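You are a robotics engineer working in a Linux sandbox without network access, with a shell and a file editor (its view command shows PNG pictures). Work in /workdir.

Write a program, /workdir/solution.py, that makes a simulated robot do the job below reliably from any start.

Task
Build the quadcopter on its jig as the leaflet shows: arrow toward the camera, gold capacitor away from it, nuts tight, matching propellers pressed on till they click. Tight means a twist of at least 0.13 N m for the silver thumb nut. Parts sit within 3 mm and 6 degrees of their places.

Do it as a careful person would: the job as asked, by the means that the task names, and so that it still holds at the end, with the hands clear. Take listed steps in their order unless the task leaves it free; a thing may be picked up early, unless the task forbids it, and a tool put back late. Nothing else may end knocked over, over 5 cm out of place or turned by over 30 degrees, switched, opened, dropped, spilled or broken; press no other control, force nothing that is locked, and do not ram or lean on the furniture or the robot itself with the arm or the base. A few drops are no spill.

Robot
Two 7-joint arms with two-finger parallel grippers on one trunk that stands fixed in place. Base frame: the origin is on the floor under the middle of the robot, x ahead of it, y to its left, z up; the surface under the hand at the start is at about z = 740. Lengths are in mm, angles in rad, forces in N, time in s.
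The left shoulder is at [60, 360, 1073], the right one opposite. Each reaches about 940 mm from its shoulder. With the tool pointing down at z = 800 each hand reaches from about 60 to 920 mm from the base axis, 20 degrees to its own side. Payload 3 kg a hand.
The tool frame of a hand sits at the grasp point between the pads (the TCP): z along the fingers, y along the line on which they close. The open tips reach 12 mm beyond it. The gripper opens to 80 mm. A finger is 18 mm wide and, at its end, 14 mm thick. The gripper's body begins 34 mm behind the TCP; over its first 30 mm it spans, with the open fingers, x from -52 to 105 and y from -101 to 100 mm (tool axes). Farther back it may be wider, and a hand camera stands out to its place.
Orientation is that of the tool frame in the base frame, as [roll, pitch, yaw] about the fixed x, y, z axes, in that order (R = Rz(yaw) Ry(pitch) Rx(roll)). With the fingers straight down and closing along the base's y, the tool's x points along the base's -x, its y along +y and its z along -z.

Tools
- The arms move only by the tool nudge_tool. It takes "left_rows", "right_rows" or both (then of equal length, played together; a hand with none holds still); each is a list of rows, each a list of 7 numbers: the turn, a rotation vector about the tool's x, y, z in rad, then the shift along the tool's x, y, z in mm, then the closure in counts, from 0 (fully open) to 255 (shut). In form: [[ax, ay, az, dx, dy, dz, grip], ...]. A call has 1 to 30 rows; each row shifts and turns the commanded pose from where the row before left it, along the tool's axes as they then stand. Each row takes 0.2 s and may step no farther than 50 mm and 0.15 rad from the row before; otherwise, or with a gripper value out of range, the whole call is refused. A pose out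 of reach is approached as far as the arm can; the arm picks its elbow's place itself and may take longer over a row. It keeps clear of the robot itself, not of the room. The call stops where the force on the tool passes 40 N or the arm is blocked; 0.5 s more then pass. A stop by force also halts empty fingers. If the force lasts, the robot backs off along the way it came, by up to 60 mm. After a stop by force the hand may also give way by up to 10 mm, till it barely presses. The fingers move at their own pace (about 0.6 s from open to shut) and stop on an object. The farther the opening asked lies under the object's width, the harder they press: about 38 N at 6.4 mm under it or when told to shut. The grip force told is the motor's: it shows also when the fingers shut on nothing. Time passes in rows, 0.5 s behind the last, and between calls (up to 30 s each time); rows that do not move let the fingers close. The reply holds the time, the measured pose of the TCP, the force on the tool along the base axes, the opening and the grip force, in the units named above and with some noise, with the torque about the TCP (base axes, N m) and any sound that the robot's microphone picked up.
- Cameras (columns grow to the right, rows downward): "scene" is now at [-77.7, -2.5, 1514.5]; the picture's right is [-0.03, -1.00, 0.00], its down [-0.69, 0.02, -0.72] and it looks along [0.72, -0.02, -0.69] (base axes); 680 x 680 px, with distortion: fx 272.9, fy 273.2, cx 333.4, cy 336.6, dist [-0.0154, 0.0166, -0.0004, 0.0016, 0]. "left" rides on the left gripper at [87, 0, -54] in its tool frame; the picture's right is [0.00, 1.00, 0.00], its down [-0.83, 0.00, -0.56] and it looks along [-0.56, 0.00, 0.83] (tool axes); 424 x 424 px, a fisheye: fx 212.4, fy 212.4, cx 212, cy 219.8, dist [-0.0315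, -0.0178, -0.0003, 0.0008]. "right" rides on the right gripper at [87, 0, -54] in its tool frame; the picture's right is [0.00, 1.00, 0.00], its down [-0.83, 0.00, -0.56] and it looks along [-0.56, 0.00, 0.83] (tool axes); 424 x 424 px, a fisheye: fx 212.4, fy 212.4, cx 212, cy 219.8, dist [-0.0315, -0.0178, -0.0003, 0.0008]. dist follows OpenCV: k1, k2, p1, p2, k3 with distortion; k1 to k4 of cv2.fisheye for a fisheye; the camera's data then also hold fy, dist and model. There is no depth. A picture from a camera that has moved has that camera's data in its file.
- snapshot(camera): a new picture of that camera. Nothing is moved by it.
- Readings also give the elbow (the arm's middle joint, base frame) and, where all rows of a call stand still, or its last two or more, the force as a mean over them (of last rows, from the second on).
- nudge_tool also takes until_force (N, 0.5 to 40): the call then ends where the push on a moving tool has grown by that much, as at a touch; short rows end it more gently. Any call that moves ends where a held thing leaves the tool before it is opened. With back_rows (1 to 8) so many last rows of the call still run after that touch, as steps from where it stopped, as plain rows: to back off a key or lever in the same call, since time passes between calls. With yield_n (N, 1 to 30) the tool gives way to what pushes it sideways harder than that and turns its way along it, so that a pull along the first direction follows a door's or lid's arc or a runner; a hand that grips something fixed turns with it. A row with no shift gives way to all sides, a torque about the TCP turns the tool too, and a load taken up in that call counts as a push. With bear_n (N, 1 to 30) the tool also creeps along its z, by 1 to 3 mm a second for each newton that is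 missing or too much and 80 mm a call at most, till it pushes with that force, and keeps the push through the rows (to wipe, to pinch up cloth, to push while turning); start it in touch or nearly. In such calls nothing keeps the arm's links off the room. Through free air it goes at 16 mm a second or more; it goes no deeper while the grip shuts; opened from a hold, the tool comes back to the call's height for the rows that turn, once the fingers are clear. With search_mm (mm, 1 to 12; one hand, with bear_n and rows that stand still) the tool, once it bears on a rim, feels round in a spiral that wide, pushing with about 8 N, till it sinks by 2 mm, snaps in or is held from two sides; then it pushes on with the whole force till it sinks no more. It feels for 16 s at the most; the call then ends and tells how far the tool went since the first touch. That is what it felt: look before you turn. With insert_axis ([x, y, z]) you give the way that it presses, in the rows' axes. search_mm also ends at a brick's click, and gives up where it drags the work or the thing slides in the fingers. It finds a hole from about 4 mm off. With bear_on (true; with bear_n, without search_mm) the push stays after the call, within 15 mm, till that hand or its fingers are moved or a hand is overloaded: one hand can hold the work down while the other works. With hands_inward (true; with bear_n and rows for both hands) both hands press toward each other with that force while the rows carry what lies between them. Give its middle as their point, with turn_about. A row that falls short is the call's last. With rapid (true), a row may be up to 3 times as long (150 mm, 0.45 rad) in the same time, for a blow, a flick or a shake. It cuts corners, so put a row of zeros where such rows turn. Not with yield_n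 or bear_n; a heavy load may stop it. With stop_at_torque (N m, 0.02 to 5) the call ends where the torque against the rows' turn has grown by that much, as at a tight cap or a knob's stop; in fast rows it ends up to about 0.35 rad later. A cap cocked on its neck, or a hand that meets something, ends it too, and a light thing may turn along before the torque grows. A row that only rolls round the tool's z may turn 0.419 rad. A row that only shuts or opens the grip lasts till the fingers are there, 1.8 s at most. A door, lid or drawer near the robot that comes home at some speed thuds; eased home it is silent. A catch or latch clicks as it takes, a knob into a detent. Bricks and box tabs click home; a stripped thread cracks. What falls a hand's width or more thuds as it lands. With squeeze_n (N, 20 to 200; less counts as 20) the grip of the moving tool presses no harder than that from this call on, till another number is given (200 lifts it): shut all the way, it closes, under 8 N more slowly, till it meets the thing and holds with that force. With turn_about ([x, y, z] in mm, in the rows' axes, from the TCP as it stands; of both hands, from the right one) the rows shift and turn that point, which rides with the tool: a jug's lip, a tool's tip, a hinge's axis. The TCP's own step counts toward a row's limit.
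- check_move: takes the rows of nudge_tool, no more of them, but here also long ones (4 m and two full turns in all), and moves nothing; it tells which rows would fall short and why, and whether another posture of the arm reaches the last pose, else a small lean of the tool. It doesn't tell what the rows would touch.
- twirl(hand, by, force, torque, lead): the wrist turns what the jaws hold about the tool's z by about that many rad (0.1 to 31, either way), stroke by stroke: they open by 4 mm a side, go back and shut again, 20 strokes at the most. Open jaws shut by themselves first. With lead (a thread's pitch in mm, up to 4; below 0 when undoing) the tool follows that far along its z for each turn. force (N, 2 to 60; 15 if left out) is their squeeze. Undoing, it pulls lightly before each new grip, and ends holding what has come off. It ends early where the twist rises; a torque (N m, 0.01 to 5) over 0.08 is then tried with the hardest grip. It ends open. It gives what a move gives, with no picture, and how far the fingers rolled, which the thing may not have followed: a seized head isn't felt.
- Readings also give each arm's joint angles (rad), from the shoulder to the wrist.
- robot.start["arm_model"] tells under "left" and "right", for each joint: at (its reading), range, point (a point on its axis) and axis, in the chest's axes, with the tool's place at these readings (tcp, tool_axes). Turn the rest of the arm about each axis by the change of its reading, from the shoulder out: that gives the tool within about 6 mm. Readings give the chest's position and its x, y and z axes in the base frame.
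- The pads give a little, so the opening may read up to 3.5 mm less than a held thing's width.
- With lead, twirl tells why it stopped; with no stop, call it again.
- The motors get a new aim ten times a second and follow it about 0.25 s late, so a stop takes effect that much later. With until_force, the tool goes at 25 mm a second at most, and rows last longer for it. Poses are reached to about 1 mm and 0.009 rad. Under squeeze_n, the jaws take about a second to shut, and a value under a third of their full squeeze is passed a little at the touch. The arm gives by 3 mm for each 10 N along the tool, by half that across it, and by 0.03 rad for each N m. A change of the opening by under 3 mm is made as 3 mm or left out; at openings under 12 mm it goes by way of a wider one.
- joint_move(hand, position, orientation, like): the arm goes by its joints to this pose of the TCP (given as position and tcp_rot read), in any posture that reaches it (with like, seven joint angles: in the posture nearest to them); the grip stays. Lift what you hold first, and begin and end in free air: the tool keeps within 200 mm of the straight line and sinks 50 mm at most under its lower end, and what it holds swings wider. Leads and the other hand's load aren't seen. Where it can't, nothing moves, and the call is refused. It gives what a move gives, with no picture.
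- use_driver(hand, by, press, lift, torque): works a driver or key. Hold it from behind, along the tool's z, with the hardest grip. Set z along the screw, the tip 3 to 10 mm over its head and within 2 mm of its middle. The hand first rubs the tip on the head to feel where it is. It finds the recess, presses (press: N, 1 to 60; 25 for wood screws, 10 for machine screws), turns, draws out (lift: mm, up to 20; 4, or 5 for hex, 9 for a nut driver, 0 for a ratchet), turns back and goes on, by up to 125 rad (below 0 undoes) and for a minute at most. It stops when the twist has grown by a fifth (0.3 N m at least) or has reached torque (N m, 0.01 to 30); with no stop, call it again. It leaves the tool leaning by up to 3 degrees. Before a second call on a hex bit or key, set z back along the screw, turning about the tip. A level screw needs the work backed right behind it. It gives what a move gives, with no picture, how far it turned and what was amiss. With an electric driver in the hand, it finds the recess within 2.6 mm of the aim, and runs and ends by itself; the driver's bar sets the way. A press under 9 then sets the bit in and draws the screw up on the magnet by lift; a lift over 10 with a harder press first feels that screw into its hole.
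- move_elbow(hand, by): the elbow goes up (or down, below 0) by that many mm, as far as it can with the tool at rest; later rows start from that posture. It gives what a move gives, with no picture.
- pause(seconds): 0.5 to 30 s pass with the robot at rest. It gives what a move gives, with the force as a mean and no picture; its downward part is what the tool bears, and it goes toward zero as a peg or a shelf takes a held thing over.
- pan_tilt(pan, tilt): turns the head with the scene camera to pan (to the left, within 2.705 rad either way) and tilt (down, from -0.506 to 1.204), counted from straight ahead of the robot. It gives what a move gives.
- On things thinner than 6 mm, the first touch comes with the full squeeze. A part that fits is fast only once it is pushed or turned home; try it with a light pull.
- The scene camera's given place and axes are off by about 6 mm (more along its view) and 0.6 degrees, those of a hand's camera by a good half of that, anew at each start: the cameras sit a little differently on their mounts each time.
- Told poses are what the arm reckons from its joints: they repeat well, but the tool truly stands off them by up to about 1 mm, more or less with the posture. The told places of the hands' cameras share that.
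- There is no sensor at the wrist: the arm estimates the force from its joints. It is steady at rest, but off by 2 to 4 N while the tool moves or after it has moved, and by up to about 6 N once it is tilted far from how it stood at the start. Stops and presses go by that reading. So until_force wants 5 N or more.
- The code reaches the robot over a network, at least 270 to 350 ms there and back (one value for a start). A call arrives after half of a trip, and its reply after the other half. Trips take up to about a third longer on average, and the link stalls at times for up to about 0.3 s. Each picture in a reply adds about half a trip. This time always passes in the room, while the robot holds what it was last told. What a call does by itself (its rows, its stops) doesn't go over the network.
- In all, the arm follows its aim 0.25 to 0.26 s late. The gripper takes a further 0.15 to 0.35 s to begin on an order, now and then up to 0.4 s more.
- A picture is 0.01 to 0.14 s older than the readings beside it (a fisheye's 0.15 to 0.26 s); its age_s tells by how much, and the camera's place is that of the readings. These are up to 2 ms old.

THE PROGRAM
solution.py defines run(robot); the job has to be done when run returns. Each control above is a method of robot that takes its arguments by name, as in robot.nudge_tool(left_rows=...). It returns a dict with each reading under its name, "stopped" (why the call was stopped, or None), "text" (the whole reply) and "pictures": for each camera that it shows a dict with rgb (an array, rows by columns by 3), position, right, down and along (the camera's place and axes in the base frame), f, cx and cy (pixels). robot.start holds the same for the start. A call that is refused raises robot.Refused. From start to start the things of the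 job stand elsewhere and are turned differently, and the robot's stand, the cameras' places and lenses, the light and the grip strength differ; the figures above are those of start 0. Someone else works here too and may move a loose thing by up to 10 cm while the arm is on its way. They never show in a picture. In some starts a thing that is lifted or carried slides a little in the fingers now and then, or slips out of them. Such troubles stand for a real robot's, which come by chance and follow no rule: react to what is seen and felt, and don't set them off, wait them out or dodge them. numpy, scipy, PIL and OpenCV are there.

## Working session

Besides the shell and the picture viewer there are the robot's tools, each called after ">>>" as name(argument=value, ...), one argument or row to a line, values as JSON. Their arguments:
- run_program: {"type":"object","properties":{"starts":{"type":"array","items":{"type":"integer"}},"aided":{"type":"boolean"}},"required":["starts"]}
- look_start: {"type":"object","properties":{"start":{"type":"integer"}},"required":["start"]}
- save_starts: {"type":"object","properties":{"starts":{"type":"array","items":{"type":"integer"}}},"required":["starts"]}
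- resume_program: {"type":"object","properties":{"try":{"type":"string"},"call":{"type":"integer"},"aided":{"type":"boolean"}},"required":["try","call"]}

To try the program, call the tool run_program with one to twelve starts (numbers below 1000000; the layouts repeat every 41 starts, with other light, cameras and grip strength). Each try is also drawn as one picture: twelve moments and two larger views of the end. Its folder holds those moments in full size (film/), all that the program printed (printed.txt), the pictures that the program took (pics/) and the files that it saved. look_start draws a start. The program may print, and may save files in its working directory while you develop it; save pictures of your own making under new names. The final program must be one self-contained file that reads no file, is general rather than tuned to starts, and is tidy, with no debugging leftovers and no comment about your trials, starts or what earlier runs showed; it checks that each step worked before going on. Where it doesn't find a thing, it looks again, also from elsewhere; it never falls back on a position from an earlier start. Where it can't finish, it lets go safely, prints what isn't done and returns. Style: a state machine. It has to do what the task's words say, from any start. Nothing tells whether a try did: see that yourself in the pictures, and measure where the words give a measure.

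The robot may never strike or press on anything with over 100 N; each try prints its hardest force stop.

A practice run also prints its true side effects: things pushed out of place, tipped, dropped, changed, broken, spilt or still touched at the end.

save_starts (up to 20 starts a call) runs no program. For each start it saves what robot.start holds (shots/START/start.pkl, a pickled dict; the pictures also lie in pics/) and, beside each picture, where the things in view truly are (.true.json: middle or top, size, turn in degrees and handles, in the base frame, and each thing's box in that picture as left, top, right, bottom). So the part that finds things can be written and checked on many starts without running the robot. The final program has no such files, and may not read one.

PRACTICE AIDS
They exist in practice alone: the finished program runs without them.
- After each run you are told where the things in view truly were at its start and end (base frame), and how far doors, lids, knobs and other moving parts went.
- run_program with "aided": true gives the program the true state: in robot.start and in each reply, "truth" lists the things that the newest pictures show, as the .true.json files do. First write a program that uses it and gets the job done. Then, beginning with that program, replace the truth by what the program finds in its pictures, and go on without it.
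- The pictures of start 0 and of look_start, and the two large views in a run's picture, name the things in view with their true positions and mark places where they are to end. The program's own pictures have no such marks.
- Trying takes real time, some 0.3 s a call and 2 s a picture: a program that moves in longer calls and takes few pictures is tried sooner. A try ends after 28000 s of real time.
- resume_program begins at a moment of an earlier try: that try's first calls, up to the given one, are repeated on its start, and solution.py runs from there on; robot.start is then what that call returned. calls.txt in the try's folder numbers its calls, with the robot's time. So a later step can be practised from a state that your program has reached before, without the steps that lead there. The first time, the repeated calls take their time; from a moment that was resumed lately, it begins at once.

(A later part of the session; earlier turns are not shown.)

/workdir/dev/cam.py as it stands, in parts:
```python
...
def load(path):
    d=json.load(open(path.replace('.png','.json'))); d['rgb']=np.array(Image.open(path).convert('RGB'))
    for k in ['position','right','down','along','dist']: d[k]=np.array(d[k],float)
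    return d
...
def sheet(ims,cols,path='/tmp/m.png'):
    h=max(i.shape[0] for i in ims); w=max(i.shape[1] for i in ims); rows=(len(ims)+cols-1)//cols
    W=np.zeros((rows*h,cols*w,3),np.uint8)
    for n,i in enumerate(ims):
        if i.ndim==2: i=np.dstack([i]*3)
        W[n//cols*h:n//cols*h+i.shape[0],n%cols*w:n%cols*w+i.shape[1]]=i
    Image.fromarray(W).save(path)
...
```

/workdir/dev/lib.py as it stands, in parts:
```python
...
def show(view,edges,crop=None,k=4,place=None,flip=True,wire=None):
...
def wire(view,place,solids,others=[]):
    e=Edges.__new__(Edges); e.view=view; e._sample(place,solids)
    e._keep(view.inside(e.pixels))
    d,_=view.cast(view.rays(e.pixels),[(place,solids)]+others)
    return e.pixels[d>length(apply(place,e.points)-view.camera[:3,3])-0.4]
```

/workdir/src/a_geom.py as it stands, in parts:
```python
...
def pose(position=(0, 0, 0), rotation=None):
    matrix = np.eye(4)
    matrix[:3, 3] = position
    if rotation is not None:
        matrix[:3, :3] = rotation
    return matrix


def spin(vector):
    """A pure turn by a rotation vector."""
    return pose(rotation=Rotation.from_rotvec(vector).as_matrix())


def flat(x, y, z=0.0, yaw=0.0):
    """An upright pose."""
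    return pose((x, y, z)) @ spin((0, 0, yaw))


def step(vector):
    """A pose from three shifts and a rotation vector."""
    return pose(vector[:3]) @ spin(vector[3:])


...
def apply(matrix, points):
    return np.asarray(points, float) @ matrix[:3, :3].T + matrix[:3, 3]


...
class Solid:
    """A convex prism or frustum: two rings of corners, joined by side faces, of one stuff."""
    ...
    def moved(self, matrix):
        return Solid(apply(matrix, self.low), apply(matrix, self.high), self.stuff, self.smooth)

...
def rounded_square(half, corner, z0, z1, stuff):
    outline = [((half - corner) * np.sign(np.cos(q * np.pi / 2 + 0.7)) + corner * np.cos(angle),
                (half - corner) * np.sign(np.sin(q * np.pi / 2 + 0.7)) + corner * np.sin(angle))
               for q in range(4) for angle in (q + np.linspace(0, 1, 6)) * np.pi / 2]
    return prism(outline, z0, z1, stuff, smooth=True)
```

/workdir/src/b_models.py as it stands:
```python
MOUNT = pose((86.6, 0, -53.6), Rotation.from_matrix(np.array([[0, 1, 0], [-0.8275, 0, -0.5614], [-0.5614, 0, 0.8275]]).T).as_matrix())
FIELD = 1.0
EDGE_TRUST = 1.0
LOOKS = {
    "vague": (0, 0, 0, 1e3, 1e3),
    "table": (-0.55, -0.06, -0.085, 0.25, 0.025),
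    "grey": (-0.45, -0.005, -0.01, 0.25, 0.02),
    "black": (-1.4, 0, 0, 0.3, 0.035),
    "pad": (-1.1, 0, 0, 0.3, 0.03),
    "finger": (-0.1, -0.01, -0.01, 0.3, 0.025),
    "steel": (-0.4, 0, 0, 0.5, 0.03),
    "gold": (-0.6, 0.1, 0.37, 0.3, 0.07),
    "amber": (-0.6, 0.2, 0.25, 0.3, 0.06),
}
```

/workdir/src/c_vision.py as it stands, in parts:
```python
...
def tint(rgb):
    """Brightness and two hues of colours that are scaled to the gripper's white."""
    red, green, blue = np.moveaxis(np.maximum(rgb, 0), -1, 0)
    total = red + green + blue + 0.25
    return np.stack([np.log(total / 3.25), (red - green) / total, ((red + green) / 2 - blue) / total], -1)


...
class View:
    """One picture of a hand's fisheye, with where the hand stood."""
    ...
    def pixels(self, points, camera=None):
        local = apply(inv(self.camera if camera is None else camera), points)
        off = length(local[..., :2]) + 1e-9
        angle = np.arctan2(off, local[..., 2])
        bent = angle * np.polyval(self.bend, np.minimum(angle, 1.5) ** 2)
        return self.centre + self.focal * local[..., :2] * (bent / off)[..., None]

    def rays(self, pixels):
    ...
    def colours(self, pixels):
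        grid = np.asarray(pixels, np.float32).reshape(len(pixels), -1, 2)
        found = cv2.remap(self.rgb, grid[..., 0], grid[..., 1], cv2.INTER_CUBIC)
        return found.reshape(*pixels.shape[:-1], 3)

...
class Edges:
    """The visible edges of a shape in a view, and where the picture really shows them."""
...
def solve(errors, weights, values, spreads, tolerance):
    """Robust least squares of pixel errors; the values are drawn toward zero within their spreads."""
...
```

View /tmp/m.png

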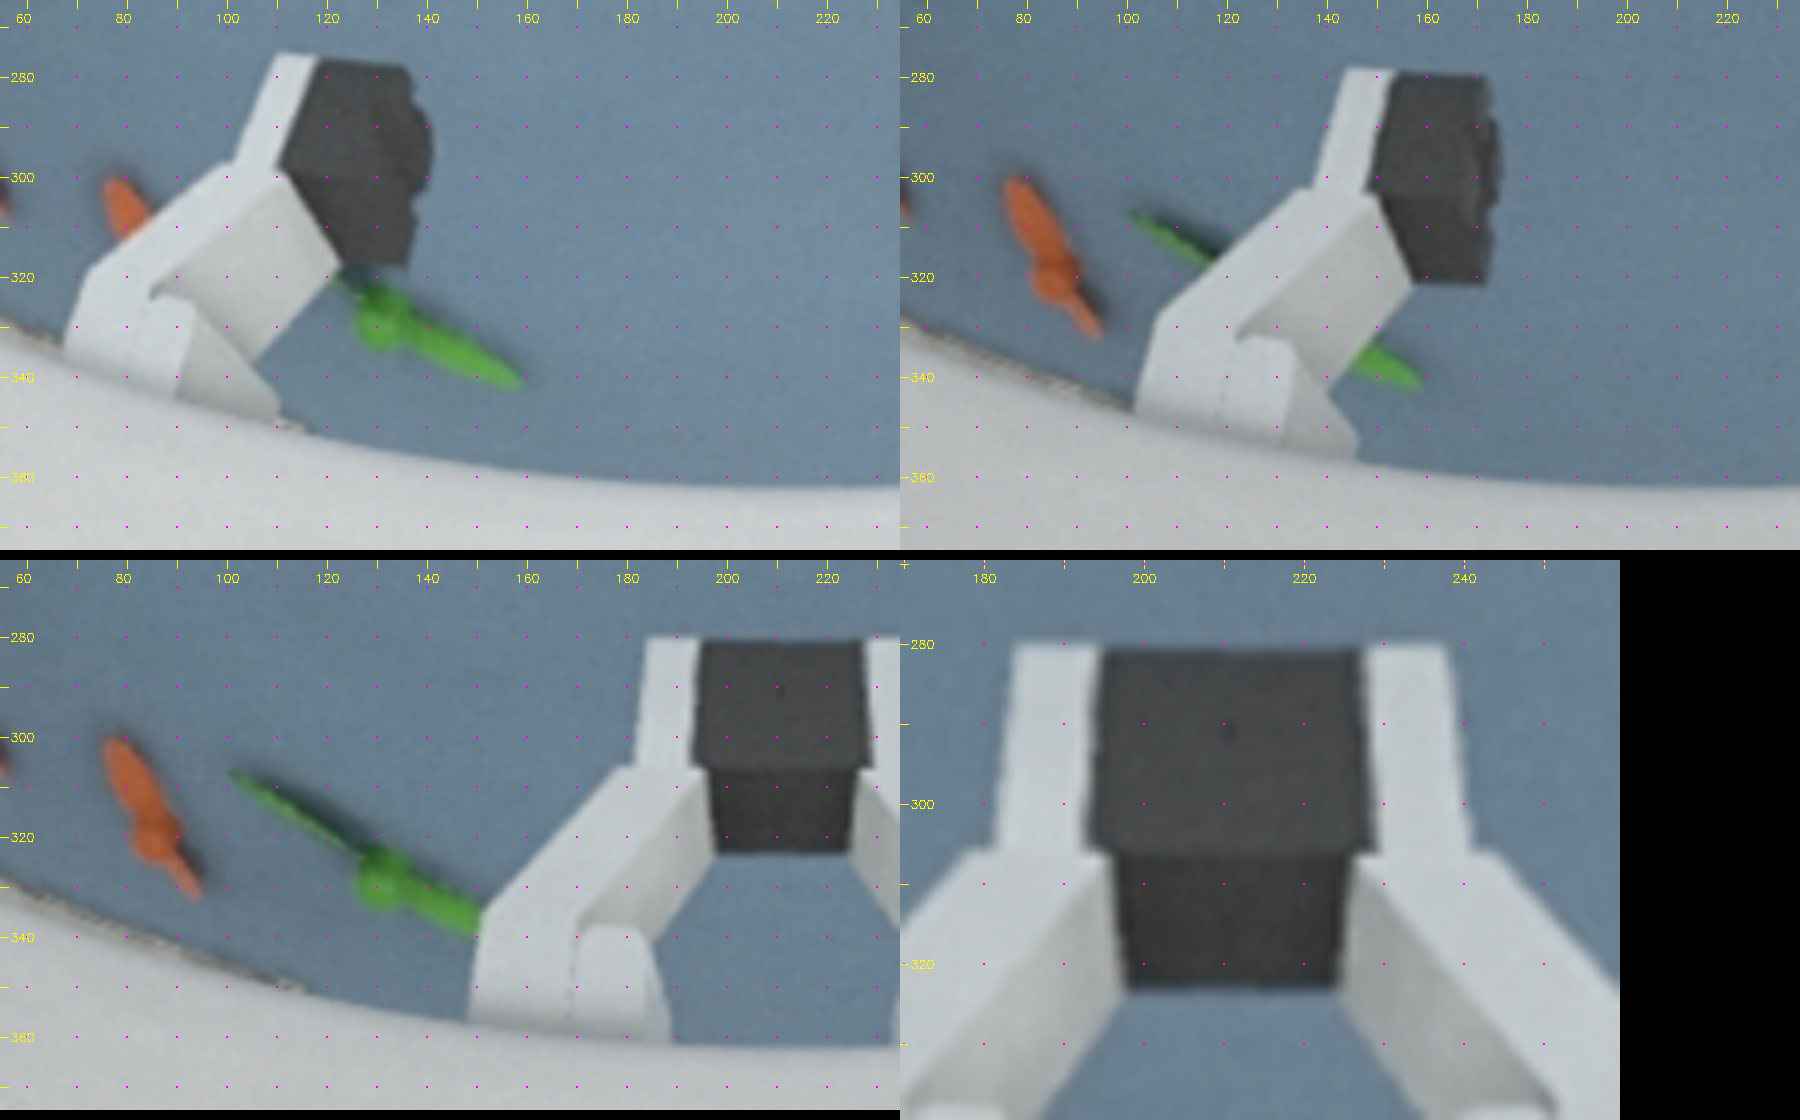

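```bash
cd /workdir/dev; python3 - <<'EOF'
from lib import *
import cam
log=pickle.load(open('../runs/006_start1/log.pkl','rb'))
he=np.load('he1L.npy')
V=[View(log[i]['cam'],0) for i in (4,6,8)]
pts={'tipo':[(110,275),(143.7,278),(183.7,280)],'tipb':[(118.3,276),(153.5,279),(194.5,280.5)],'rearn':[(110,298),(148,302.5),(192.7,306)],'rearf':[(123,318),(157,321),(197.5,323.3)],'lo':[(99,297.3),(134,302.5),(178,305.7)],'elb':[(72,318.5),(106,328),(151,334.5)],'ie':[(85,323),(122,331.5),(170,337.5)],'bi':[(93.5,326),(132.5,333.5),(182.5,338.5)],'bf':[(110.5,345),(146.5,352),(188.5,355)]}
for k,v in pts.items():
    A=np.zeros((3,3));b=np.zeros(3)
    for vw,uv,g in zip(V,v,(40,20,0)):
        vw.camera=MOUNT@step(he); d=vw.rays(np.array(uv,float)); o=vw.camera[:3,3]+[0,g,0]; M=np.eye(3)-np.outer(d,d);A+=M;b+=M@o
    print(k,np.linalg.solve(A,b))
for uv in ((212,362),(120,352),(70,336)):
    d=vw.rays(np.array(uv,float)); o=vw.camera[:3,3]; print(o+d*(18-o[0])/d[0])
EOF
```

```text
tipo [ 11.47 -13.    11.87]
tipb [11.66 -7.71 11.59]
rearn [11.88 -7.56 -3.02]
rearf [-5.25 -6.48 -3.51]
lo [ 11.61 -14.15  -3.42]
elb [ 13.96 -23.01 -20.16]
ie [ 13.19 -15.47 -20.14]
bi [ 13.25 -10.54 -20.33]
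bf [ -6.5   -9.85 -21.18]
[ 18.     1.09 -31.27]
[ 18.   -32.42 -31.38]
[ 18.   -57.17 -30.78]
```

```bash
cd /workdir/dev; cat > shapes0.py <<'EOF'
from lib import *
JP=dict(bh=49.5,bz=16,ph=42,pc=8,pz=19,wi=42.5,wo=47.5,wx=22.5,wz=22,t0=15,t1=26,lw=10,lz=4,p0=112.7,p1=134.8,pw=11,padz=15.5,
  g0=51,g1=73,gw=8,gz0=19,gz=28,r1=76,rw=11,c0=-74.5,c1=-52.5,ci=10.5,co=14,cz=41,f1=-76,fw=14,bolt=32.5,br=2.2,tr=2.5,tz=58,btop=67,pin=15.25,pr=1.5,ptop=46.5)
def jig(P):
    g=type('G',(),P)
    s=[box(-g.bh,g.bh,-g.bh,g.bh,0,g.bz,'grey'),rounded_square(g.ph,g.pc,g.bz,g.pz,'black'),
       box(40,g.r1,-g.rw,g.rw,g.bz,g.pz,'black'),box(g.f1,-40,-g.fw,g.fw,g.bz,g.pz,'black'),box(g.g0,g.g1,-g.gw,g.gw,g.gz0,g.gz,'gold'),
       box(-74,-53,-10,10,20,40,'black'),box(-86,-74,-7,7,22,37,'vague')]
    for sy in (1,-1):
        s+=[box(-g.wx,g.wx,sy*g.wi,sy*g.wo,g.bz,g.wz,'grey'),box(g.c0,g.c1,sy*g.ci,sy*g.co,g.pz,g.cz,'amber')]
        for sx in (1,-1):
            T=flat(0,0,0,np.arctan2(sy,sx))
            s+=[box(sx*g.wi,sx*g.wo,sy*g.t0,sy*g.t1,g.bz,g.wz,'grey'),box(50,g.p0+1,-g.lw,g.lw,0,g.lz,'grey').moved(T),box(g.p0,g.p1,-g.pw,g.pw,0,g.padz,'grey').moved(T),
                rod(sx*g.bolt,sy*g.bolt,g.br,g.pz,g.tz,'vague',sides=12),rod(sx*g.bolt,sy*g.bolt,g.tr,g.tz,g.btop,'steel',sides=12),rod(sx*g.pin,sy*g.pin,g.pr,g.pz,g.pz+14,'vague',sides=12),rod(sx*g.pin,sy*g.pin,g.pr,g.pz+14,g.ptop,'steel',sides=12)]
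    return s
FP=dict(w=8.75,pady=7.6,padz0=-3.6,tip=12,platey=13,lw0=9,lo0=14,lz0=-3.6,li0=6.5,lw1=10.5,lo1=23,li1=15.5,lz1=-20.5,bo=23,bi=10.3,bw=10.5,hx=18,hz=-31.5,padin=1.5,tipp=12,wp=8.75)
def hand(P,gap):
    g=type('G',(),P); s=[box(-g.hx,g.hx,-88,88,-90,g.hz,'finger')]
    for sy in (1,-1):
        y=lambda v: sy*(gap/2+v)
        ring=lambda w,a,b,z:[(-w,y(a),z),(w,y(a),z),(w,y(b),z),(-w,y(b),z)]
        s+=[box(-g.w,g.w,y(3),y(g.pady),g.padz0,g.tip,'pad'),box(-g.w-.05,g.w+.05,y(0),y(3),g.padz0-.05,g.tip+.05,'vague'),box(-g.wp,g.wp,y(g.pady),y(g.platey),g.lz0,g.tipp,'finger'),
            Solid(ring(g.lw0,g.li0,g.lo0,g.lz0),ring(g.lw1,g.li1,g.lo1,g.lz1),'finger'),box(-g.bw,g.bw,y(g.bi),y(g.bo),-34,g.lz1,'finger')]
    return s
TABLE=(np.eye(4),[box(545,1250,-650,650,700,740,'table')])
EOF
cat > fit0.py <<'EOF'
from shapes0 import *
import scipy.sparse as sp, scipy.sparse.linalg as spl, os
data=[]
for s in (1,5,8):
    for e in pickle.load(open(f'../runs/006_start{s}/log.pkl','rb')):
        if e['tag']!='hand': data.append((s,e['side'],e['tag'],View(e['cam'],e['st'][e['side']+'_finger_gap'])))
if os.path.exists('fit0.pkl'):
    jp,fp,HE,JG,OF=pickle.load(open('fit0.pkl','rb')); JP.update({k:v for k,v in jp.items() if k in JP}); FP.update({k:v for k,v in fp.items() if k in FP}); sched=[2.5,2,2]
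else:
    HE={(s,h):np.zeros(6) for s in (1,5,8) for h in ('left','right')}; JG={s:np.zeros(4) for s in (1,5,8)}; OF=[np.zeros(6) for _ in data]; sched=[12,10,8,6,4,3,3,2]
JP0,FP0=dict(JP),dict(FP)
jk=list(JP); fk=[k for k in FP if k not in('tip',)]
def cor(s): return np.vstack([x.corners for x in s])
def pts(e,C): return C[e.starts]+e.shares[:,None]*(C[e.ends]-C[e.starts])
jpose=lambda j: flat(750+j[0],j[1],740+j[2],j[3])
for it,reach in enumerate(sched):
    shape=reach<=6
    J=jig(JP); CJ=cor(J); dCJ=[(cor(jig({**JP,k:JP[k]+.01}))-CJ)/.01 for k in jk]
    idx={}; n=len(jk)+len(fk)
    for k in HE: idx[k]=n; n+=6
    for k in JG: idx[k]=n; n+=4
    for i in range(len(data)): idx['v',i]=n; n+=6
    N=np.zeros((n,n)); b=np.zeros(n); stat=[]; keep=[]
    for i,(s,h,tag,v) in enumerate(data):
        H=hand(FP,v.gap); CH=cor(H)
        tool=lambda o: pose(o[:3])@v.tool@spin(o[3:])
        v.camera=tool(OF[i])@MOUNT@step(HE[s,h]); T=tool(OF[i])
        ef=Edges(v,T,H,[],reach); ej=Edges(v,jpose(JG[s]),J,[(T,H),TABLE],reach) if tag=='jig' else None
        keep.append((ef,ej,T,jpose(JG[s])))
        def rf(he=HE[s,h],C=CH): return ((v.pixels(pts(ef,C),MOUNT@step(he))-ef.pixels)*ef.normals).sum(1)
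        def rj(he=HE[s,h],C=CJ,j=JG[s],o=OF[i]): return ((v.pixels(apply(jpose(j),pts(ej,C)),tool(o)@MOUNT@step(he))-ej.pixels)*ej.normals).sum(1)
        E6=np.eye(6)*1e-5
        r=rf(); cols=[(idx[s,h]+k,(rf(he=HE[s,h]+E6[k])-r)/1e-5) for k in range(6)]
        if shape: cols+=[(len(jk)+m,(rf(C=cor(hand({**FP,k:FP[k]+.01},v.gap)))-r)/.01) for m,k in enumerate(fk)]
        blocks=[(r,cols,ef.weights*(1 if tag=='finger' else .3))]
        if ej is not None:
            r=rj(); cols=[(idx[s,h]+k,(rj(he=HE[s,h]+E6[k])-r)/1e-5) for k in range(6)]+[(idx['v',i]+k,(rj(o=OF[i]+E6[k])-r)/1e-5) for k in range(6)]+[(idx[s]+k,(rj(j=JG[s]+E6[k,:4])-r)/1e-5) for k in range(4)]
            if shape: cols+=[(m,(rj(C=CJ+.01*d)-r)/.01) for m,d in enumerate(dCJ)]
            blocks.append((r,cols,ej.weights)); stat.append((len(r),ej.expected,np.median(abs(r)),len(blocks[0][0]),ef.expected,np.median(abs(blocks[0][0]))))
        for r,cols,w in blocks:
            I=np.array([c[0] for c in cols]); A=np.array([c[1] for c in cols]).T; w=w/(1+(r/max(reach/2.5,.7))**2)**2
            N[np.ix_(I,I)]+=A.T@(w[:,None]*A); b[I]+=A.T@(w*r)
    x=np.concatenate([[JP[k]-JP0[k] for k in jk],[FP[k]-FP0[k] for k in fk],*HE.values(),*JG.values(),*OF])
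    sg=np.concatenate([np.ones(len(jk)+len(fk))*1,*[[3,3,3,.01,.01,.01]]*6,*[[5,5,.3,.02]]*3,*[[.4,.4,.4,.001,.001,.001]]*len(data)])
    d=-np.linalg.solve(N+np.diag(1/sg**2),b+x/sg**2)
    for m,k in enumerate(jk): JP[k]+=d[m]
    for m,k in enumerate(fk): FP[k]+=d[len(jk)+m]
    for k in HE: HE[k]=HE[k]+d[idx[k]:idx[k]+6]
    for k in JG: JG[k]=JG[k]+d[idx[k]:idx[k]+4]
    OF=[o+d[idx['v',i]:idx['v',i]+6] for i,o in enumerate(OF)]
    print(reach,np.mean(stat,0))
pickle.dump((JP,FP,HE,JG,OF),open('fit0.pkl','wb'))
print({k:round(float(v),2) for k,v in JP.items()}); print({k:round(float(v),2) for k,v in FP.items()})
for k,v in HE.items(): print(k,v[:3],np.degrees(v[3:]))
for k,v in JG.items(): print(k,v[:3],np.degrees(v[3:]))
for i,d in enumerate(data):
    if d[2]=='jig' and d[0]==1: print(d[1],OF[i][:3],np.degrees(OF[i][3:]), OF[i+32][:3],np.degrees(OF[i+32][3:]))
sheet([show(data[i][3],list(keep[i][:2]),(50,40,374,364),3,keep[i][2:]) for i in (6,9,26,43)],2)
tn={}
for ef,ej,_,_ in keep:
    for e in (ef,ej):
        if e is None: continue
        for sd,sg in ((0,-2),(1,2)):
            t=tint(e.view.colours((e.pixels+sg*e.normals)[:,None])[:,0])
            for m in set(e.sides[:,sd]): tn.setdefault(m,[]).append(t[e.sides[:,sd]==m])
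for m,t in tn.items():
    t=np.vstack(t)
    if m<len(STUFFS): print(STUFFS[m],len(t),np.median(t,0).round(3).tolist(),t.std(0).round(3).tolist())
EOF
rm -f fit0.pkl; time python3 fit0.py
```

```text
12 [767.18 820.33   3.44 247.53 282.83   4.88]
10 [798.32 833.77   1.2  254.98 286.83   2.64]
8 [802.23 836.56   0.88 257.73 292.17   1.53]
6 [799.83 837.79   0.8  256.18 297.     1.12]
4 [780.8  819.17   0.35 248.44 306.67   0.75]
3 [762.82 804.24   0.26 239.29 305.83   0.58]
3 [724.05 765.38   0.23 242.53 305.     0.48]
2 [722.11 771.77   0.22 236.7  308.67   0.34]
{'bh': 49.57, 'bz': 17.71, 'ph': 41.63, 'pc': 8.66, 'pz': 21.76, 'wi': 41.92, 'wo': 48.7, 'wx': 23.78, 'wz': 23.91, 't0': 15.74, 't1': 25.9, 'lw': 10.94, 'lz': 4.52, 'p0': 111.85, 'p1': 133.72, 'pw': 10.82, 'padz': 20.82, 'g0': 51.56, 'g1': 73.38, 'gw': 7.97, 'gz0': 19.0, 'gz': 28.97, 'r1': 75.53, 'rw': 11.42, 'c0': -74.27, 'c1': -51.72, 'ci': 9.72, 'co': 13.38, 'cz': 41.09, 'f1': -76.83, 'fw': 14.27, 'bolt': 31.73, 'br': 2.55, 'tr': 2.66, 'tz': 59.82, 'btop': 70.56, 'pin': 15.21, 'pr': 1.33, 'ptop': 49.28}
{'w': 9.3, 'pady': 8.71, 'padz0': -2.28, 'tip': 12.0, 'platey': 13.63, 'lw0': 9.16, 'lo0': 14.87, 'lz0': -3.03, 'li0': 7.65, 'lw1': 12.12, 'lo1': 23.58, 'li1': 18.54, 'lz1': -20.73, 'bo': 25.0, 'bi': 11.12, 'bw': 10.18, 'hx': 14.93, 'hz': -31.61, 'padin': 1.5, 'tipp': 12.06, 'wp': 9.41}
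(1, 'left') [ 0.1  -2.5  -2.05] [-0.11  0.16 -0.19]
(1, 'right') [ 2.86 -0.26 -2.97] [-0.46  0.03 -0.09]
(5, 'left') [0.32 0.08 6.29] [-0.07  0.11 -0.04]
(5, 'right') [-0.76 -5.8  -1.82] [ 0.21  0.23 -0.15]
(8, 'left') [0.49 0.06 6.69] [-0.43  0.2   0.16]
(8, 'right') [-2.13 -2.53  3.07] [-0.3  -0.02  0.35]
1 [ 0.05 -0.24 -0.42] [0.07]
5 [ 0.47 -0.23  0.16] [-0.06]
8 [ 0.04  0.1  -0.05] [-0.19]
left [ 0.17 -0.16  0.42] [ 0.   -0.   -0.02] [ 0.62  0.   -0.41] [ 0.04 -0.   -0.01]
left [-0.4  -0.03  0.39] [-0.01 -0.01 -0.  ] [ 0.28  0.13 -0.46] [ 0.01 -0.01 -0.03]
left [-1.37 -0.09  0.06] [-0.03  0.01  0.01] [-0.22 -0.11 -0.67] [ 0.   -0.01  0.03]
left [-1.2  -0.1  -0.19] [-0.01  0.04  0.  ] [-0.48 -0.26 -1.05] [ 0.01 -0.    0.01]
left [-0.03 -0.14  0.39] [-0.02 -0.01 -0.02] [ 0.81 -0.18 -0.52] [ 0.01 -0.03 -0.02]
left [ 0.11 -0.09  0.27] [0. 0. 0.] [ 0.74 -0.81 -0.29] [-0.01 -0.02 -0.02]
left [ 0.01 -0.04  0.42] [-0.01  0.01  0.02] [ 0.48  0.04 -0.43] [ 0.01 -0.    0.  ]
left [-0.11 -0.33  0.43] [-0.03  0.01 -0.01] [ 0.34 -0.68 -0.53] [-0.03  0.01  0.01]
left [ 0.12 -0.28  0.17] [-0.01 -0.01  0.01] [ 0.5  -0.41 -0.58] [-0.01 -0.02 -0.  ]
left [ 0.02 -0.12  0.38] [-0.01 -0.01 -0.01] [ 0.45 -0.19 -0.53] [0.05 0.01 0.01]
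left [-0.07 -0.38  0.49] [-0.02 -0.    0.02] [ 0.06 -0.55 -0.55] [-0.   -0.    0.01]
right [0.67 0.42 0.08] [-0.01 -0.02 -0.01] [0.16 0.4  0.77] [-0.02 -0.01 -0.  ]
right [ 0.27 -0.03 -0.17] [-0.02 -0.   -0.01] [-0.35  0.27  0.5 ] [-0.03  0.01  0.01]
right [-0.66  0.14 -0.33] [-0.05 -0.   -0.01] [-1.19  0.39  0.37] [-0.03  0.01 -0.01]
right [-1.06  0.27 -0.71] [-0.03  0.01 -0.02] [-1.37  0.22  0.1 ] [-0.02  0.05  0.01]
right [ 0.5   0.08 -0.2 ] [-0.01 -0.02 -0.01] [-0.12  0.42  0.73] [-0.02 -0.01  0.01]
right [ 0.66  0.12 -0.06] [ 0.01 -0.02  0.03] [-0.31  0.31  0.56] [-0.01  0.01  0.01]
right [ 0.47 -0.37 -0.41] [-0.03  0.02  0.03] [-0.39 -0.13  0.53] [-0.01 -0.02  0.01]
right [ 0.74 -0.05 -0.32] [0.04 0.02 0.02] [-0.31  0.24  0.69] [ 0.01 -0.02 -0.03]
right [ 0.16  0.13 -0.19] [-0.   -0.01  0.  ] [-0.14  0.27  0.34] [-0.01 -0.01  0.01]
right [ 0.5   0.45 -0.18] [-0.03  0.    0.03] [0.37 0.33 0.61] [-0.02  0.01 -0.  ]
right [0.49 0.59 0.02] [-0.01  0.02 -0.  ] [0.06 0.3  0.56] [0.02 0.03 0.01]
pad 6155 [-1.1260000467300415, -0.004000000189989805, -0.004999999888241291] [0.12999999523162842, 0.009999999776482582, 0.010999999940395355]
finger 21396 [-0.04100000113248825, -0.004999999888241291, -0.004999999888241291] [0.13600000739097595, 0.007000000216066837, 0.008999999612569809]
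table 29022 [-0.7480000257492065, -0.050999999046325684, -0.06700000166893005] [0.21699999272823334, 0.007000000216066837, 0.008999999612569809]
grey 33826 [-0.4129999876022339, -0.004000000189989805, -0.004999999888241291] [0.20600000023841858, 0.004999999888241291, 0.007000000216066837]
black 18756 [-1.4199999570846558, 0.004999999888241291, 0.006000000052154064] [0.22100000083446503, 0.017999999225139618, 0.02199999988079071]
steel 8505 [-0.27799999713897705, -0.0, 0.0010000000474974513] [0.34200000762939453, 0.00800000037997961, 0.009999999776482582]
gold 1514 [-0.36399999260902405, 0.0949999988079071, 0.26600000262260437] [0.16500000655651093, 0.00800000037997961, 0.02199999988079071]
amber 3687 [-0.5509999990463257, 0.15800000727176666, 0.1940000057220459] [0.17599999904632568, 0.01600000075995922, 0.02199999988079071]
real	0m44.671s
user	1m21.184s
sys	0m0.275s
```

View /tmp/m.png

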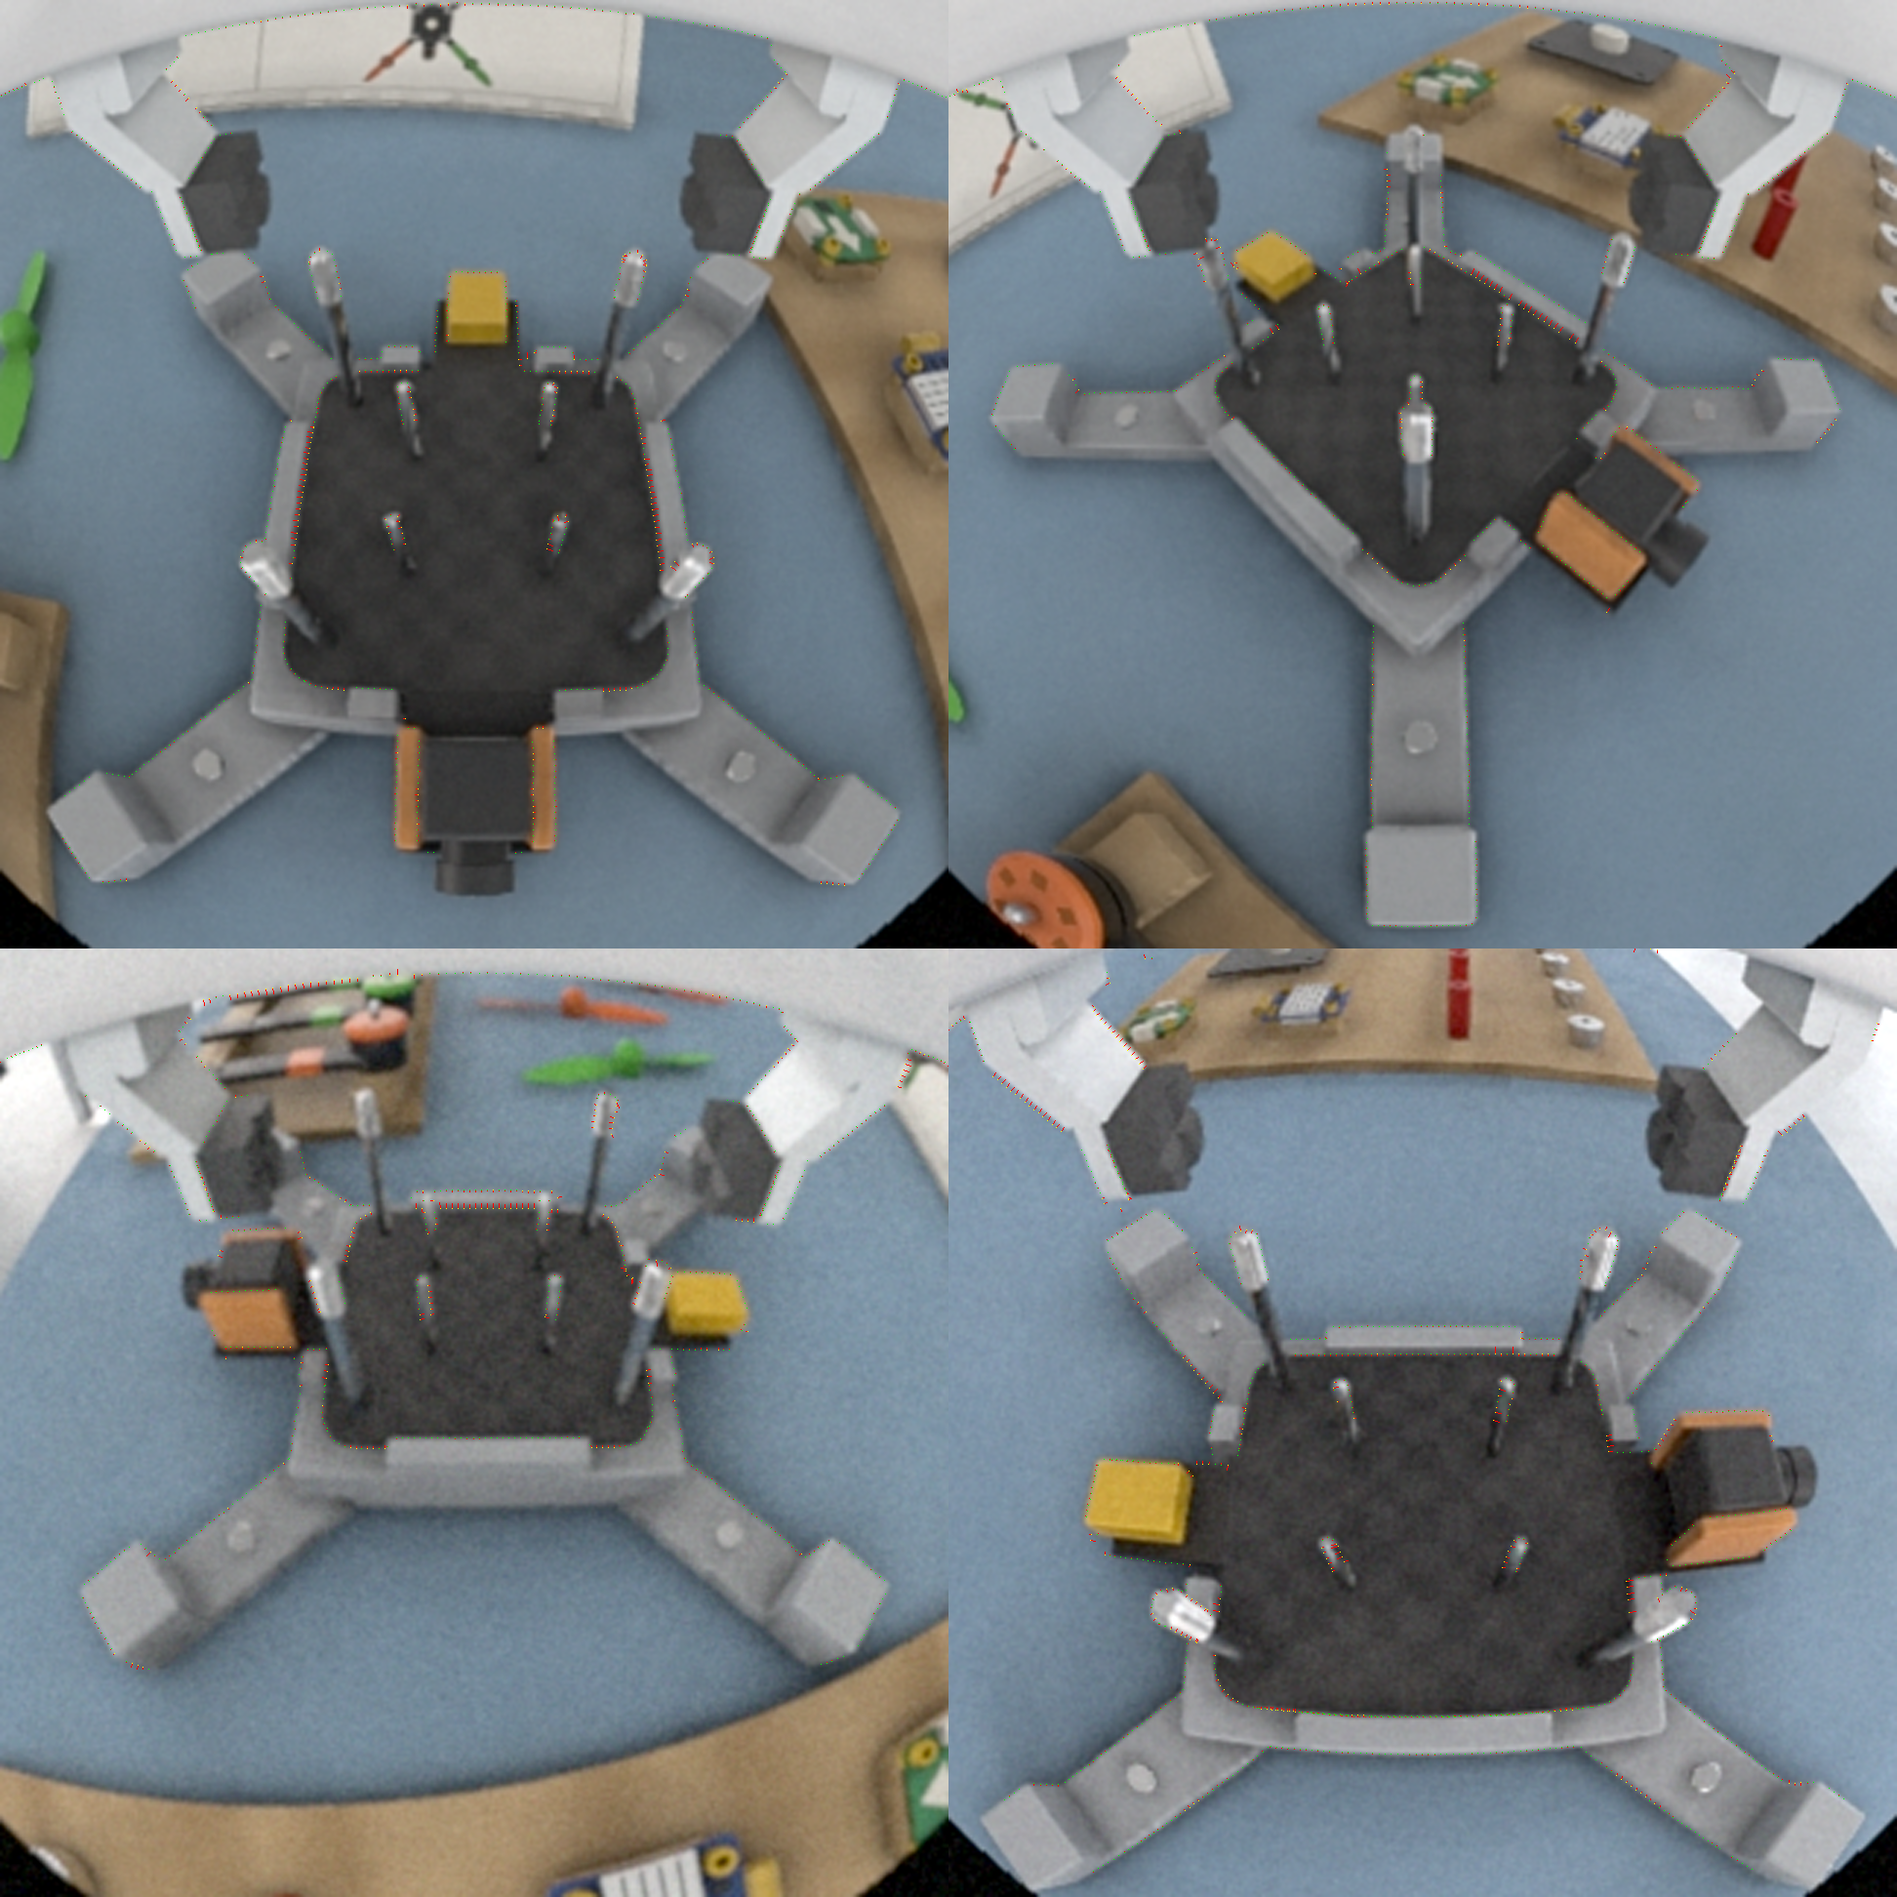

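```bash
cd /workdir/dev; python3 - <<'EOF'
s=open('../src/b_models.py').read()
s=s[:s.index('LOOKS')]+'''LOOKS = {
    "vague": (0, 0, 0, 1e3, 1e3),
    "table": (-0.72, -0.051, -0.067, 0.3, 0.016),
    "grey": (-0.42, -0.004, -0.005, 0.27, 0.014),
    "black": (-1.42, 0.003, 0.003, 0.27, 0.03),
    "pad": (-1.12, -0.004, -0.005, 0.22, 0.02),
    "finger": (-0.04, -0.005, -0.005, 0.22, 0.018),
    "steel": (-0.3, 0, 0, 0.4, 0.02),
    "gold": (-0.42, 0.095, 0.266, 0.3, 0.04),
    "amber": (-0.55, 0.158, 0.194, 0.3, 0.04),
}
'''
open('../src/b_models.py','w').write(s)
s=open('fit0.py').read()
s=s.replace("sched=[2.5,2,2]","sched=[6,4,3,2.5,2,2]; HF=pickle.load(open('hf.pkl','rb')) if os.path.exists('hf.pkl') else {k:v.copy() for k,v in HE.items()}")
s=s.replace("    for k in JG: idx[k]=n; n+=4","    for k in JG: idx[k]=n; n+=4\n    for k in HE: idx['f',k]=n; n+=6")
s=s.replace("v.camera=tool(OF[i])@MOUNT@step(HE[s,h]); T=tool(OF[i])\n        ef=Edges(v,T,H,[],reach); ej","T=tool(OF[i]); v.camera=T@MOUNT@step(HF[s,h])\n        ef=Edges(v,T,H,[],reach); v.camera=T@MOUNT@step(HE[s,h]); ej")
s=s.replace("def rf(he=HE[s,h]","def rf(he=HF[s,h]").replace("r=rf(); cols=[(idx[s,h]+k,(rf(he=HE[s,h]+E6[k])","r=rf(); cols=[(idx['f',(s,h)]+k,(rf(he=HF[s,h]+E6[k])")
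s=s.replace("*JG.values(),*OF])","*JG.values(),*HF.values(),*OF])").replace("*[[5,5,.3,.02]]*3,","*[[5,5,5,.02]]*3,*[[3,3,3,.01,.01,.01]]*6,").replace("np.ones(len(jk)+len(fk))*1","np.ones(len(jk)+len(fk))*3")
s=s.replace("    for k in JG: JG[k]=","    for k in HF: HF[k]=HF[k]+d[idx['f',k]:idx['f',k]+6]\n    for k in JG: JG[k]=")
s=s.replace("print(k,v[:3],np.degrees(v[3:]))\nfor k,v in JG","print(k,v[:3],np.degrees(v[3:]),HF[k][:3],np.degrees(HF[k][3:]))\npickle.dump(HF,open('hf.pkl','wb'))\nfor k,v in JG")
s=s[:s.index('tn={}')]
s=s.replace("sheet([show(data[i][3],list(keep[i][:2]),(50,40,374,364),3,keep[i][2:]) for i in (6,9,26,43)],2)","""ims=[]
for i in (0,2,4,32,34,36):
    s,h,_,v=data[i]; v.camera=keep[i][2]@MOUNT@step(HF[s,h]); ims.append(show(v,[keep[i][0]],(50,260,260,375),4,keep[i][2:],wire=wire(v,keep[i][2],hand(FP,v.gap))))
sheet(ims,2)""")
open('fit0.py','w').write(s)
EOF
export OMP_NUM_THREADS=1; python3 fit0.py >/dev/null;  python3 fit0.py
```

```text
6 [784.18 817.39   0.21 281.08 305.83   0.16]
4 [775.15 813.27   0.23 283.09 310.67   0.17]
3 [771.79 813.03   0.22 282.65 312.5    0.16]
2.5 [770.58 816.27   0.21 281.56 313.83   0.16]
2 [765.2  819.35   0.2  280.77 314.67   0.15]
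2 [764.35 821.56   0.19 282.41 316.33   0.15]
{'bh': 49.81, 'bz': 17.94, 'ph': 41.79, 'pc': 8.44, 'pz': 21.88, 'wi': 42.13, 'wo': 48.92, 'wx': 23.92, 'wz': 24.2, 't0': 15.84, 't1': 26.03, 'lw': 10.98, 'lz': 4.73, 'p0': 112.37, 'p1': 134.33, 'pw': 10.87, 'padz': 21.08, 'g0': 51.78, 'g1': 73.69, 'gw': 7.99, 'gz0': 19.0, 'gz': 29.31, 'r1': 74.59, 'rw': 11.53, 'c0': -74.65, 'c1': -51.98, 'ci': 9.77, 'co': 13.44, 'cz': 41.41, 'f1': -77.25, 'fw': 14.39, 'bolt': 31.9, 'br': 2.59, 'tr': 2.67, 'tz': 60.22, 'btop': 71.14, 'pin': 15.28, 'pr': 1.34, 'ptop': 49.65}
{'w': 8.24, 'pady': 9.37, 'padz0': -3.58, 'tip': 12.0, 'platey': 14.39, 'lw0': 9.06, 'lo0': 15.08, 'lz0': -3.76, 'li0': 7.77, 'lw1': 10.59, 'lo1': 25.31, 'li1': 18.03, 'lz1': -21.83, 'bo': 25.41, 'bi': 10.55, 'bw': 9.36, 'hx': 12.08, 'hz': -31.86, 'padin': 1.5, 'tipp': 12.16, 'wp': 8.26}
(1, 'left') [ 0.09 -0.97 -5.39] [-0.14  0.13 -0.06] [ 0.39 -1.13 -3.23] [ 0.45  0.03 -0.12]
(1, 'right') [ 2.97  0.9  -5.73] [-0.53  0.01  0.05] [ 3.24  1.36 -4.31] [ 0.24 -0.09 -0.03]
(5, 'left') [0.57 1.36 4.16] [-0.1   0.09 -0.07] [0.56 0.31 7.11] [ 0.42  0.03 -0.05]
(5, 'right') [-0.42 -4.09 -5.28] [ 0.18  0.25 -0.16] [-0.35 -4.79 -2.82] [ 0.57  0.04 -0.08]
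(8, 'left') [0.59 1.07 3.98] [-0.48  0.31  0.15] [0.49 1.1  5.84] [-0.07  0.15  0.12]
(8, 'right') [-2.65 -2.01  1.68] [-0.34  0.04  0.31] [-2.34 -2.45  3.84] [-0.05 -0.08  0.18]
1 [-0.19 -0.24  1.91] [-0.05]
5 [ 0.33 -0.11  2.45] [-0.03]
8 [-0.    0.12  1.21] [-0.13]
left [-0.08  0.04  0.03] [-0.    0.02 -0.01] [ 0.11 -0.13  0.01] [ 0.03  0.01 -0.  ]
left [-0.42  0.03 -0.02] [-0.  0. -0.] [-0.01  0.04  0.07] [-0.    0.   -0.03]
left [-0.4  -0.04  0.05] [-0.   -0.    0.01] [ 0.19 -0.2  -0.  ] [-0.01 -0.02  0.03]
left [-0.05 -0.25 -0.15] [ 0. -0.  0.] [ 0.16 -0.28 -0.33] [ 0.   -0.01  0.  ]
left [-0.16 -0.11 -0.04] [-0.01 -0.01 -0.01] [ 0.29  0.01 -0.02] [-0.   -0.02 -0.02]
left [ 0.01 -0.07 -0.12] [0.01 0.01 0.  ] [ 0.39 -0.33  0.23] [-0.01 -0.01 -0.01]
left [-0.17 -0.32  0.04] [0.01 0.   0.01] [0.16 0.26 0.11] [0.01 0.01 0.  ]
left [-0.37 -0.45  0.02] [-0.01 -0.   -0.  ] [ 0.2  -0.21  0.01] [-0.04  0.02  0.01]
left [-0.04 -0.21  0.05] [ 0.01 -0.   -0.  ] [ 0.1  -0.13 -0.  ] [-0.01 -0.01 -0.01]
left [-0.23  0.11 -0.  ] [-0.01 -0.01 -0.01] [ 0.24 -0.38  0.  ] [0.04 0.02 0.01]
left [-0.42 -0.14  0.06] [-0.01  0.    0.01] [ 0.08 -0.6  -0.02] [-0.01  0.01  0.01]
right [0.36 0.51 0.22] [ 0.    0.   -0.02] [-0.2   0.13  0.1 ] [-0.    0.01  0.  ]
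right [ 0.21 -0.08  0.05] [-0.01  0.01 -0.02] [-0.35  0.01 -0.15] [-0.02  0.01  0.01]
right [0.06 0.05 0.17] [-0.02 -0.01  0.  ] [-0.16  0.14  0.1 ] [-0.02 -0.01 -0.01]
right [-0.15  0.01 -0.12] [-0.01  0.   -0.01] [-0.16 -0.01 -0.11] [-0.01  0.    0.  ]
right [ 0.3   0.14 -0.06] [-0.01 -0.03 -0.02] [-0.04  0.2   0.07] [-0.01 -0.01  0.  ]
right [0.38 0.03 0.14] [ 0.02 -0.    0.01] [-0.08  0.24 -0.04] [ 0.01  0.01 -0.  ]
right [ 0.29 -0.17 -0.23] [-0.02 -0.    0.01] [-0.14  0.17 -0.09] [ 0.   -0.03  0.01]
right [ 0.47 -0.01 -0.15] [0.06 0.02 0.02] [-0.18  0.55  0.1 ] [ 0.02 -0.02 -0.03]
right [-0.03  0.13 -0.04] [-0.   -0.01 -0.  ] [-0.    0.13  0.09] [0. 0. 0.]
right [ 0.29  0.37 -0.05] [-0.01  0.01  0.04] [-0.1   0.11 -0.04] [-0.01  0.01  0.01]
right [0.16 0.44 0.16] [ 0.01  0.01 -0.02] [-0.49  0.28 -0.09] [0.04 0.03 0.01]
```

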